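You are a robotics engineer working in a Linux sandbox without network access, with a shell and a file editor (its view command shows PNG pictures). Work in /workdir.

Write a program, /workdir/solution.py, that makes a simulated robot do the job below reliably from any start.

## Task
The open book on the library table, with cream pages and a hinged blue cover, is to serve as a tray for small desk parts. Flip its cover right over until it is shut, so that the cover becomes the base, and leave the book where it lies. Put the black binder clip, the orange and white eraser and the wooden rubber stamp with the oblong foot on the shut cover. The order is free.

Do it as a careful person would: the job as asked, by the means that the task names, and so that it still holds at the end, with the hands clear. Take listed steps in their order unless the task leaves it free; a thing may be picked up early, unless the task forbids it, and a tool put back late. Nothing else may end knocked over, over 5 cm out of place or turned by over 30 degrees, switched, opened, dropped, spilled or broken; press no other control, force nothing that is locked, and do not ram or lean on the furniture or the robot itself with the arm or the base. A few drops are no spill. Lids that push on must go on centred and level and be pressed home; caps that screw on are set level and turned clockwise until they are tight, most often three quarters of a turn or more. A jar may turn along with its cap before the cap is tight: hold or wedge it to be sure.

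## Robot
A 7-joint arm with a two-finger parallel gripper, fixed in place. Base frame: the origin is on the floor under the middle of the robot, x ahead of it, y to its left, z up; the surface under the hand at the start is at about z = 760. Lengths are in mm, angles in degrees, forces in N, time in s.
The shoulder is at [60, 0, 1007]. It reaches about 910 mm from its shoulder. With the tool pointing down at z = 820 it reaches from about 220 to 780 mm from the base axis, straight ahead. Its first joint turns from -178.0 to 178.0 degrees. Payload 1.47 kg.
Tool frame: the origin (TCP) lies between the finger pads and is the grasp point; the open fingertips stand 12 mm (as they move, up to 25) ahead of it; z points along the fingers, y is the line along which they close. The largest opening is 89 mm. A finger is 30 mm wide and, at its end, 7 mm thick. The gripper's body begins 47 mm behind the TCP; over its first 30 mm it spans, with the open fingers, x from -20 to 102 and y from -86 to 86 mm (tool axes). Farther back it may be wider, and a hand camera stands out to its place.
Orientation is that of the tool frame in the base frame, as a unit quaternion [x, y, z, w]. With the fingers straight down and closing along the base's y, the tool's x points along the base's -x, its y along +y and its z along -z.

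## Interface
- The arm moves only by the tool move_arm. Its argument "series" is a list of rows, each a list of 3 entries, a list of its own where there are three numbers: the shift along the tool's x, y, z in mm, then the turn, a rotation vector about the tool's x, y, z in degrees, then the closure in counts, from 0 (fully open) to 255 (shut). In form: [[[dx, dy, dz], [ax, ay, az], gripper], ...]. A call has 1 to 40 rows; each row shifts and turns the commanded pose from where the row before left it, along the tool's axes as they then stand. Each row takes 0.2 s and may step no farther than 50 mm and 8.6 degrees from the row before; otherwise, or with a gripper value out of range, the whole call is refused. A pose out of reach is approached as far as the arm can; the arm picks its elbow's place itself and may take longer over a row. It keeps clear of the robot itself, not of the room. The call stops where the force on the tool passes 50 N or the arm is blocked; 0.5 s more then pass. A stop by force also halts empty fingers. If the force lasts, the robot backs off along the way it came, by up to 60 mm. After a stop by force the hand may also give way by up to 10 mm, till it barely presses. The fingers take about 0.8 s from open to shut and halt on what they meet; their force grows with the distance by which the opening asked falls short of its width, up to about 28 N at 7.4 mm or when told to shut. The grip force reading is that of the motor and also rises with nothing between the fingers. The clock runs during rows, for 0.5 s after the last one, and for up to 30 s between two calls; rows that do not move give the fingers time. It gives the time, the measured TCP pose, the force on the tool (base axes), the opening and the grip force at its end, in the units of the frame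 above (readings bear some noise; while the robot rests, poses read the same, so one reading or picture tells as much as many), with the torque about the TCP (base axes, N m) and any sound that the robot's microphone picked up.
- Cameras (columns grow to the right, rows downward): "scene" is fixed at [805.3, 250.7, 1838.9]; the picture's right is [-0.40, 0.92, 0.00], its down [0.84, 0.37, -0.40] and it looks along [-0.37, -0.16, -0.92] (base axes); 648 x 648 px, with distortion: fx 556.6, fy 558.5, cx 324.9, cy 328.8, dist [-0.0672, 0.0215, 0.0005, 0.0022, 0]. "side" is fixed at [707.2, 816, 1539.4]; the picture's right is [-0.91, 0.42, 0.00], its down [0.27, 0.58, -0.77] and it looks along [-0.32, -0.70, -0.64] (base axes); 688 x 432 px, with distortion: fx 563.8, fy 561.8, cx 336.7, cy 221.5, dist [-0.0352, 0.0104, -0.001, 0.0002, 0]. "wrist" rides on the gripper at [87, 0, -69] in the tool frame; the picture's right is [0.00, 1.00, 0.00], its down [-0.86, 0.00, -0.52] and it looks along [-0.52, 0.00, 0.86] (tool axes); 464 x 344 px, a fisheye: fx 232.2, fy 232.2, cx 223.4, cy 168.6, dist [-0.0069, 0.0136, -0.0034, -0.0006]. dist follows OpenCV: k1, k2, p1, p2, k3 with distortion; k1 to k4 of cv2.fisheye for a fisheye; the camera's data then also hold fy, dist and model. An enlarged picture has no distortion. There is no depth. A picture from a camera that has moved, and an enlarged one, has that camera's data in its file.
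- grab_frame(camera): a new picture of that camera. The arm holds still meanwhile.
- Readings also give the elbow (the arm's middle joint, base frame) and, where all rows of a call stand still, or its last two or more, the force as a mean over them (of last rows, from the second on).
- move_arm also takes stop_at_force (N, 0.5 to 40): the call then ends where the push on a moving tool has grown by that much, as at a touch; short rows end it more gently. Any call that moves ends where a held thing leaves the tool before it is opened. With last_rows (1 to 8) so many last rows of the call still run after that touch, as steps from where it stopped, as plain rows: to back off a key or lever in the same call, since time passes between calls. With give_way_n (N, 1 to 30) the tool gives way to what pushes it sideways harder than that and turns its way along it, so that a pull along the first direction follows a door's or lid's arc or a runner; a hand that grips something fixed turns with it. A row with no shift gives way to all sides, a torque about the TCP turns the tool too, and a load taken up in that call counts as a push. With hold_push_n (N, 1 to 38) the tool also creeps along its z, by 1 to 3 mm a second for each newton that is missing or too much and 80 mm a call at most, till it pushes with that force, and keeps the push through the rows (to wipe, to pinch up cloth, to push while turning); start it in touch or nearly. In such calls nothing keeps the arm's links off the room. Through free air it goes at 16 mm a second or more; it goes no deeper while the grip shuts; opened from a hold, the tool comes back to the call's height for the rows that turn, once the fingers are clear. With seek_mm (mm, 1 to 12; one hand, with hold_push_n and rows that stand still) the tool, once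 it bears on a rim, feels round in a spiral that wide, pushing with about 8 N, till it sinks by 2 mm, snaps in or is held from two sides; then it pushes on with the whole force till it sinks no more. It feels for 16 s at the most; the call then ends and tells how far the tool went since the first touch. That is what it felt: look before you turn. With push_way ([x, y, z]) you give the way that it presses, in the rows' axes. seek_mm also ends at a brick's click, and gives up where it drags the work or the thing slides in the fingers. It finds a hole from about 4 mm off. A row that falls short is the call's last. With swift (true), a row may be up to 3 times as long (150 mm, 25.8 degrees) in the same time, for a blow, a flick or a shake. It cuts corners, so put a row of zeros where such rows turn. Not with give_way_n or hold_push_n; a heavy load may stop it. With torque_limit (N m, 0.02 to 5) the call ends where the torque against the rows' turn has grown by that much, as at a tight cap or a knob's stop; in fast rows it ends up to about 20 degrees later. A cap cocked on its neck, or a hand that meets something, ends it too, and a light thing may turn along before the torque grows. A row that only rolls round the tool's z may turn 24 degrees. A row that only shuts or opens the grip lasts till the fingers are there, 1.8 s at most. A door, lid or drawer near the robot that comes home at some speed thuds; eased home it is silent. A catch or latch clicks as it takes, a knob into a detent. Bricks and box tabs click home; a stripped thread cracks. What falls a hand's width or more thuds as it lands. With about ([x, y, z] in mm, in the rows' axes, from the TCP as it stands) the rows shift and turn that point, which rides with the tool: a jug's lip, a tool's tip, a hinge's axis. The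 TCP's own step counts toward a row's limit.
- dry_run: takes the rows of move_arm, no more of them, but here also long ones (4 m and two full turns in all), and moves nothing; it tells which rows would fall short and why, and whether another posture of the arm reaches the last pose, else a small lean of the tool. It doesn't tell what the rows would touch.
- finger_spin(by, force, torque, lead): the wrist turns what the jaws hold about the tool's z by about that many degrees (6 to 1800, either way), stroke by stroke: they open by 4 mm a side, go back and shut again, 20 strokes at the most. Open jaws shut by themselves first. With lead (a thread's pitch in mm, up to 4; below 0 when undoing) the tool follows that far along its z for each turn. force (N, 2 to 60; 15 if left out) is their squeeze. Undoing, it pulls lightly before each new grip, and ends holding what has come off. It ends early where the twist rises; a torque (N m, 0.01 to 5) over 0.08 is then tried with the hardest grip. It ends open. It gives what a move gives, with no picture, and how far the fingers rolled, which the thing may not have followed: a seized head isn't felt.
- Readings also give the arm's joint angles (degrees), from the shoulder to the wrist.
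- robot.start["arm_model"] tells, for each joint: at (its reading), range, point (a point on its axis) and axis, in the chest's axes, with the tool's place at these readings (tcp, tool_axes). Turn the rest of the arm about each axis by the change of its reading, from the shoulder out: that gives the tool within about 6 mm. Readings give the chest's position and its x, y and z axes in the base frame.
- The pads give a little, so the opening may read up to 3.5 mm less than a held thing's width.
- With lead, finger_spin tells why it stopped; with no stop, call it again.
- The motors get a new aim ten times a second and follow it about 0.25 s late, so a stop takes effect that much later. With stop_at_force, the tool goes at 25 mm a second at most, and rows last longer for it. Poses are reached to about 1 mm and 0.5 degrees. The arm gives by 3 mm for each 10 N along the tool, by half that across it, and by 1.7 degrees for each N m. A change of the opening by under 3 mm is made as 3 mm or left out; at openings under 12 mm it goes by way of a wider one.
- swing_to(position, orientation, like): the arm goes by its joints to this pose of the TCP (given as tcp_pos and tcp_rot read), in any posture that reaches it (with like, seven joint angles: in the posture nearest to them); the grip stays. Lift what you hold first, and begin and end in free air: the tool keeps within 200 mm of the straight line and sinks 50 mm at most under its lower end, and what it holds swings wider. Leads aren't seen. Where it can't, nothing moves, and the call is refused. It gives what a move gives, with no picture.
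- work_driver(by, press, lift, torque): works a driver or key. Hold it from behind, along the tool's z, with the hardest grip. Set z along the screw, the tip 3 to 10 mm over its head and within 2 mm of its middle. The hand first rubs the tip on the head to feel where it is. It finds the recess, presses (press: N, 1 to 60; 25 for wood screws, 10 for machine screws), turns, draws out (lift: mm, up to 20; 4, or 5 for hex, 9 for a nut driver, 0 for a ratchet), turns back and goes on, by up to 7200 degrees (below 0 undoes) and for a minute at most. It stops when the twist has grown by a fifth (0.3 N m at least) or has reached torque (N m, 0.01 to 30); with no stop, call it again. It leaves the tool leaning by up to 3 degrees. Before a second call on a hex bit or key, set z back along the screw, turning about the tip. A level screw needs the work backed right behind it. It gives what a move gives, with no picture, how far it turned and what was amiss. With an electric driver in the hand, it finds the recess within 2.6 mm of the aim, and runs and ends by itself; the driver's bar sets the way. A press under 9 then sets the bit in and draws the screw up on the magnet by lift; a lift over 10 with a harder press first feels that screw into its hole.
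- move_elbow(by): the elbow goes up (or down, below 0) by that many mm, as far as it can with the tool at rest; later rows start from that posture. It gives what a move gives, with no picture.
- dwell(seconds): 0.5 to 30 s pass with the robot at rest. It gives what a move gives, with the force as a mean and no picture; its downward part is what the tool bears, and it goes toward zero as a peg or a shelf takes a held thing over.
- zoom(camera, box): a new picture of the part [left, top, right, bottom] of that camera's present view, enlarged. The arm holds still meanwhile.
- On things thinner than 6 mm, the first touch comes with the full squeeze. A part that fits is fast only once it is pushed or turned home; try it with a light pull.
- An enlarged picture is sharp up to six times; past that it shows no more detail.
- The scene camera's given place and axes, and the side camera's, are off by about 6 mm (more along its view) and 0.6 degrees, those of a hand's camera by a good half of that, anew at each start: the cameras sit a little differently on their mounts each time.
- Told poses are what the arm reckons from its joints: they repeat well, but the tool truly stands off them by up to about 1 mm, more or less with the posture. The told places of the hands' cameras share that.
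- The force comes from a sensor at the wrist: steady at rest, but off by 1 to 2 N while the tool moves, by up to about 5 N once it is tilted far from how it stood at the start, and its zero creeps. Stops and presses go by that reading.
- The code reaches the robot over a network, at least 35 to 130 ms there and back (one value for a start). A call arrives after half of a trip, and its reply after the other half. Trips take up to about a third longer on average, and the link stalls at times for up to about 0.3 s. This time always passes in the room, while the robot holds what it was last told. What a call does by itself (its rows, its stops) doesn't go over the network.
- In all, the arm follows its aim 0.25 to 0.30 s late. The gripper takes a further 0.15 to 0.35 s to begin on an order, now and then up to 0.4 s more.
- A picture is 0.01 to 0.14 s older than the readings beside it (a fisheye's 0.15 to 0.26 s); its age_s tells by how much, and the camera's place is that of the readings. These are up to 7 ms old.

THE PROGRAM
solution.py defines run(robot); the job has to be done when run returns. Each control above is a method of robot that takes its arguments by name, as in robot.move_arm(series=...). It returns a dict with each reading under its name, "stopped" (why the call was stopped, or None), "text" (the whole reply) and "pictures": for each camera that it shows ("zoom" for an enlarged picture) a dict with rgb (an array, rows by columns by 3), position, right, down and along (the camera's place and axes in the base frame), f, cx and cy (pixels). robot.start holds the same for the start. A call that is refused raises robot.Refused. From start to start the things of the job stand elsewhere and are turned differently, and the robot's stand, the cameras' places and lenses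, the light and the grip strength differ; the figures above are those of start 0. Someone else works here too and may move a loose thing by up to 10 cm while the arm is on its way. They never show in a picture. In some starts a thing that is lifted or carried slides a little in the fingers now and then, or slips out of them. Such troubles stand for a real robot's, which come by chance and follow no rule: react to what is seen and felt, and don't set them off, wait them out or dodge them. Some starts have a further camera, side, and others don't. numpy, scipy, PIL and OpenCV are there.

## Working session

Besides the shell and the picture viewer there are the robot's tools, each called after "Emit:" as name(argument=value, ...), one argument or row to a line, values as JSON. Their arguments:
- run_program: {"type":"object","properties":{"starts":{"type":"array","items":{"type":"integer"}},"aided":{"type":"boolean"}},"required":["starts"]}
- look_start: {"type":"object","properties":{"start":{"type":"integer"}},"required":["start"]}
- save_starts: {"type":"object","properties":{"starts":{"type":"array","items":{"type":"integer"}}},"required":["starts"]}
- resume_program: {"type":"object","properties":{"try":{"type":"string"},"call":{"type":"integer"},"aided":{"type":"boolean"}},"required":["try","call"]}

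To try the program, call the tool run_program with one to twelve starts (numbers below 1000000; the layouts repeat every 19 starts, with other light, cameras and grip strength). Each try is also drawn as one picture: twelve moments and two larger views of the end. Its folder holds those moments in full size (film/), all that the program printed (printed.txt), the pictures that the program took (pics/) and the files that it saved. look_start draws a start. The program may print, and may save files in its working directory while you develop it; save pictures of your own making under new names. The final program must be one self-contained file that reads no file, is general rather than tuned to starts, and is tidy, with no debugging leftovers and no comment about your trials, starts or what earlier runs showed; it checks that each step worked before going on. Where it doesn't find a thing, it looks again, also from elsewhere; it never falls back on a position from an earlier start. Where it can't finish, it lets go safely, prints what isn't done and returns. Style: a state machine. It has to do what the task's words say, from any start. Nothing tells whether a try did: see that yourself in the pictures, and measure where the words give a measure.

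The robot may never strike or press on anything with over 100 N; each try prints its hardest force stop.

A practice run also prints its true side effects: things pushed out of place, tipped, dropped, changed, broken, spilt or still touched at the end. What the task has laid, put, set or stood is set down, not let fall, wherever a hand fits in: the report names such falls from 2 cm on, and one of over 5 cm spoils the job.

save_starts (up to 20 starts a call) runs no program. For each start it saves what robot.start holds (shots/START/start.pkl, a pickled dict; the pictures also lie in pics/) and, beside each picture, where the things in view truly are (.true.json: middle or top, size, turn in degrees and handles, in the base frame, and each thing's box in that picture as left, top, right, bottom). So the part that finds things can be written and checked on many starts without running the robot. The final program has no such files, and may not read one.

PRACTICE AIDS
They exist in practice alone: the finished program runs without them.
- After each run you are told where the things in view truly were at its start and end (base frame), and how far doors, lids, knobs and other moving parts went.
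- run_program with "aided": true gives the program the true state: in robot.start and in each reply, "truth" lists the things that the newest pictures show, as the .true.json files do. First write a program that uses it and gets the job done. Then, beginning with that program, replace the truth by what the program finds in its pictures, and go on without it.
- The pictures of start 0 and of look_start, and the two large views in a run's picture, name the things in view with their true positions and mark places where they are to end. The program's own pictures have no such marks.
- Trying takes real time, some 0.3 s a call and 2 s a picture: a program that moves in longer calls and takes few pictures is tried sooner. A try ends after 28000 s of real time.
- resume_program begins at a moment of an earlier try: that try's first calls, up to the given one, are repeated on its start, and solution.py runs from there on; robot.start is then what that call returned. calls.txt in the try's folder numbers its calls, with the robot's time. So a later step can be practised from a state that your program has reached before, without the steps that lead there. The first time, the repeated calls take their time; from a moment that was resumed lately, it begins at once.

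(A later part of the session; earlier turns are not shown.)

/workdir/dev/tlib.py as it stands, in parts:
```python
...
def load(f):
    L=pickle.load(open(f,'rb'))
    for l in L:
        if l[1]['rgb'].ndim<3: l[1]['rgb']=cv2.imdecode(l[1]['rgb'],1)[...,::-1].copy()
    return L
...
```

View /workdir/pics/c5_a.png

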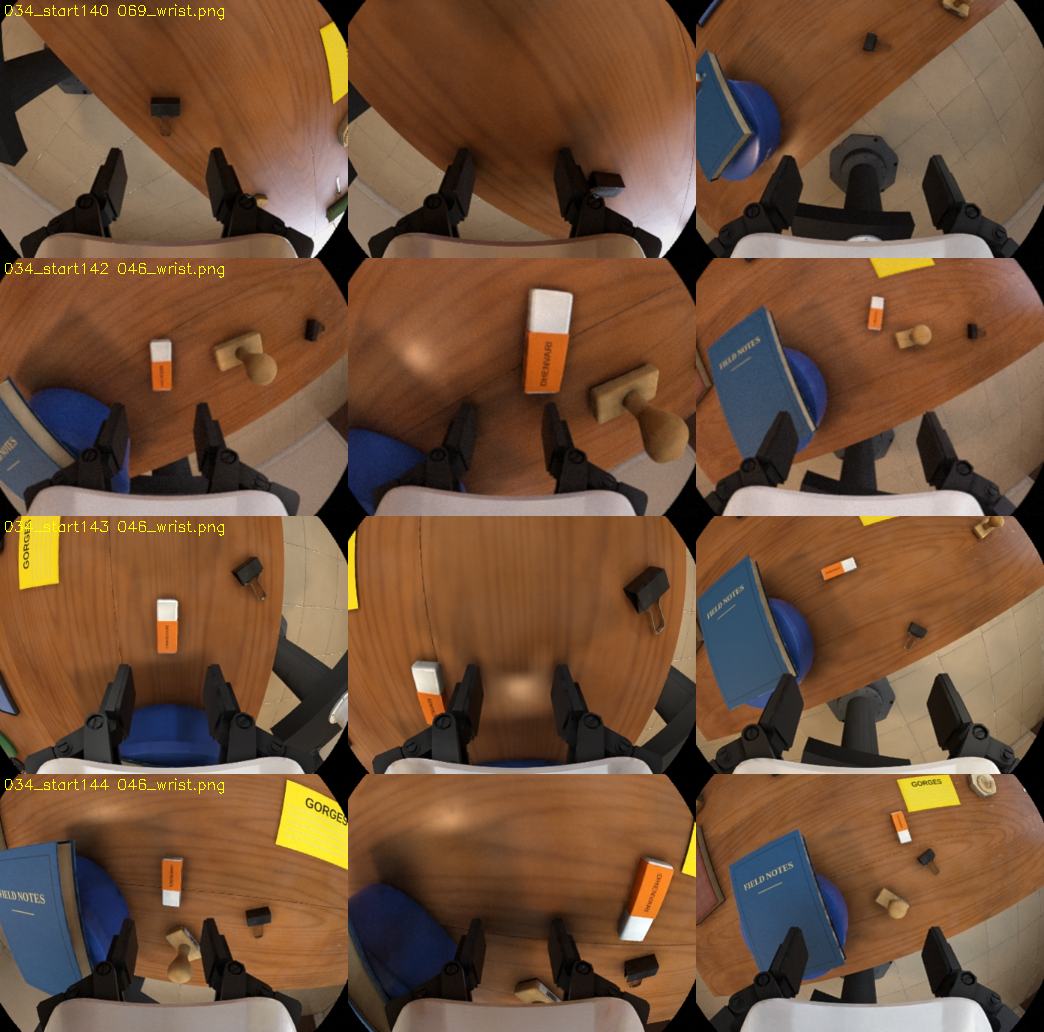

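View /workdir/runs/034_start136/film.png

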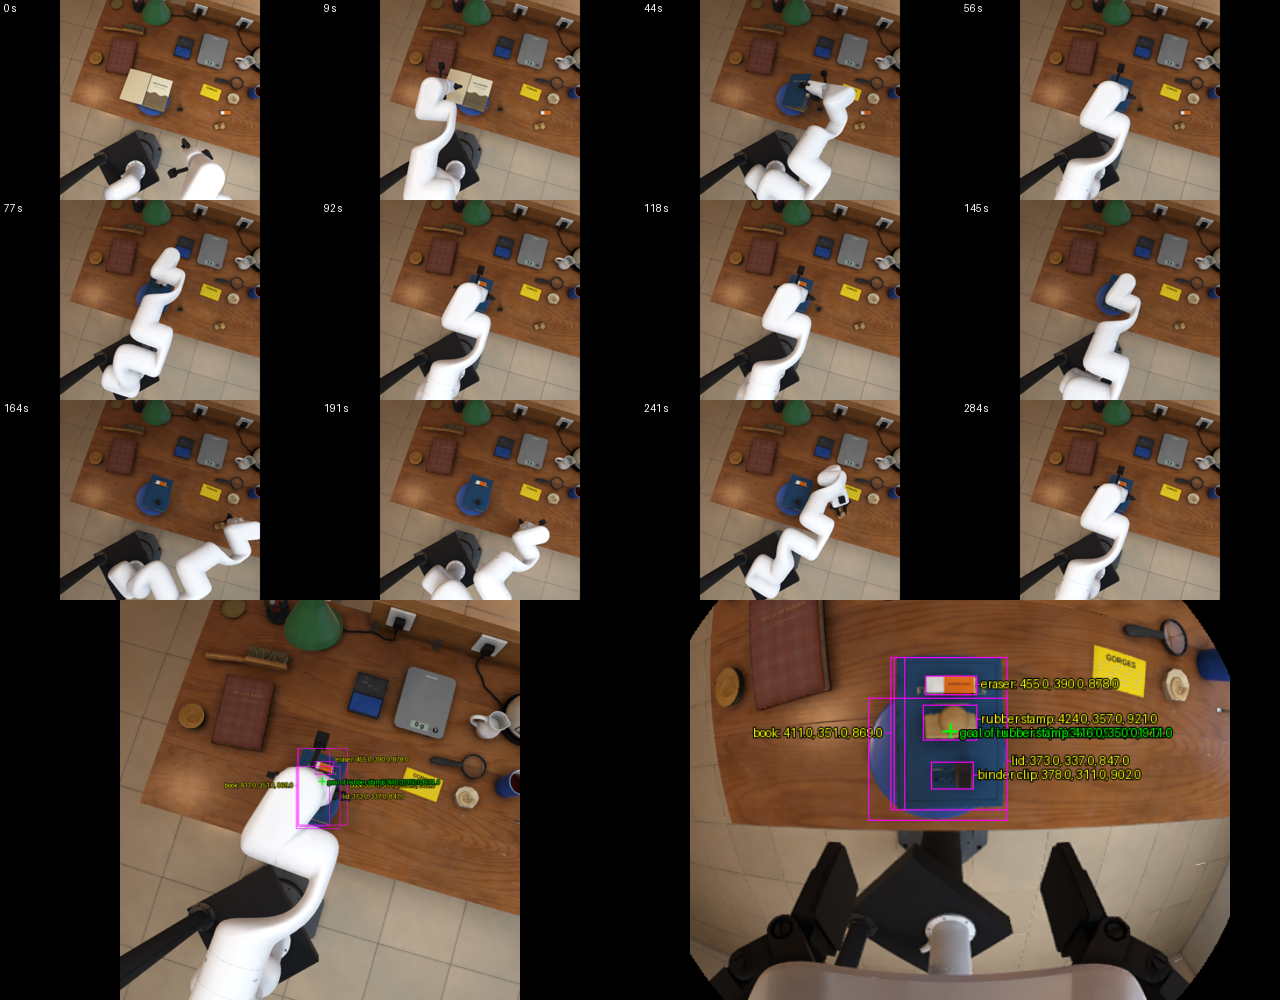

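```bash
cd /workdir && python - <<'E'
import glob,json,cv2,numpy as np,os
rows=[]
for r in (136,146,147):
    ims=[]
    for f in sorted(glob.glob(f'runs/034_start{r}/pics/*wrist.png')):
        j=json.load(open(f[:-4]+'.json'))
        if int(os.path.basename(f)[:3])>28 and 1030<j['position'][2]<1125:
            im=cv2.resize(cv2.imread(f),(290,215)); cv2.putText(im,f'{r} {os.path.basename(f)[:3]}',(3,15),0,0.5,(0,255,255)); ims.append(im)
    while len(ims)%5: ims.append(ims[0]*0)
    rows+=[np.hstack(ims[k:k+5]) for k in range(0,len(ims),5)]
cv2.imwrite('pics/c6_b.png',np.vstack(rows))
E
```

```text
(no output)
```

View /workdir/pics/c6_b.png

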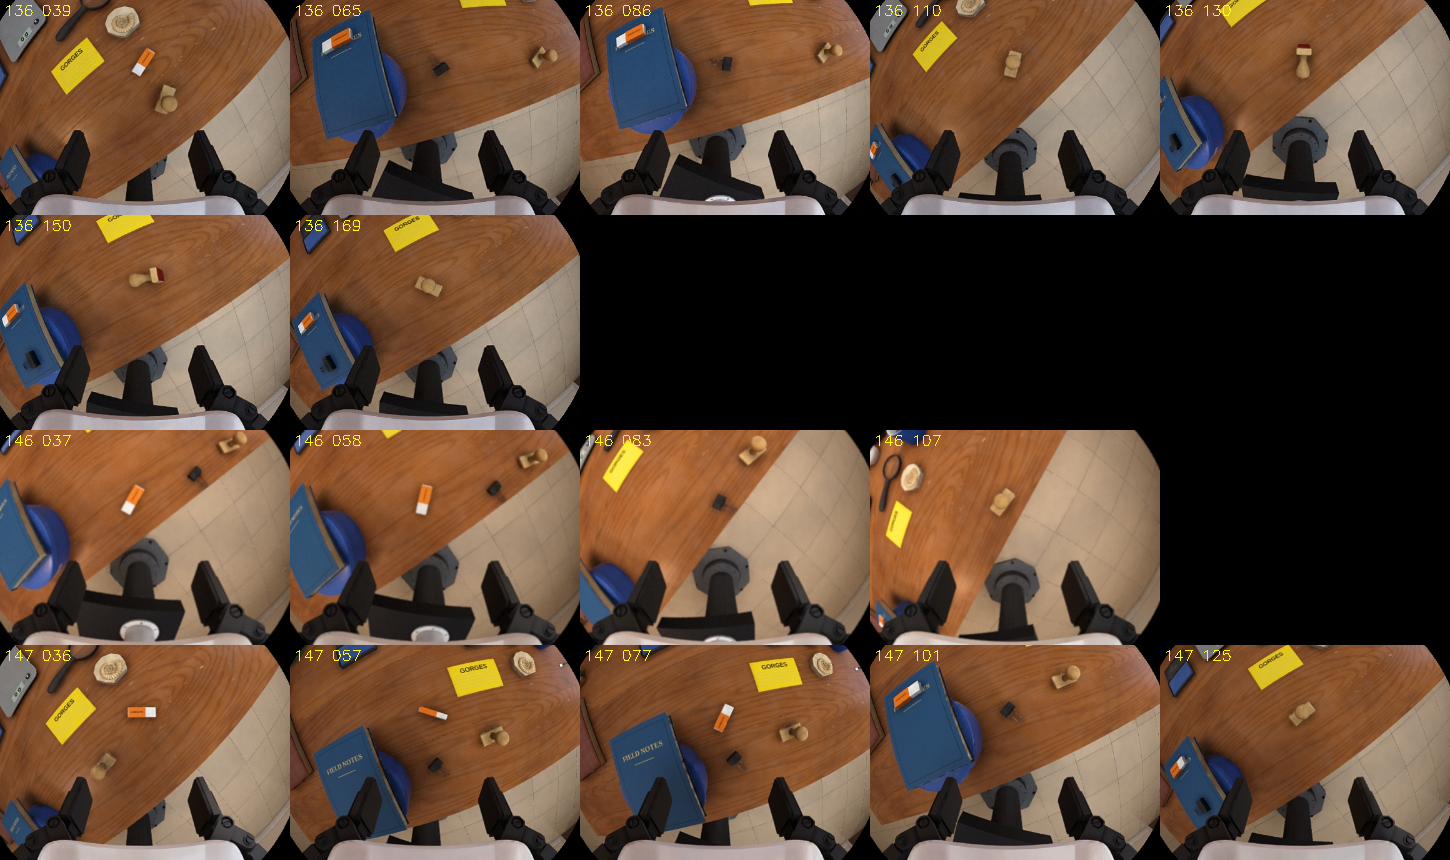

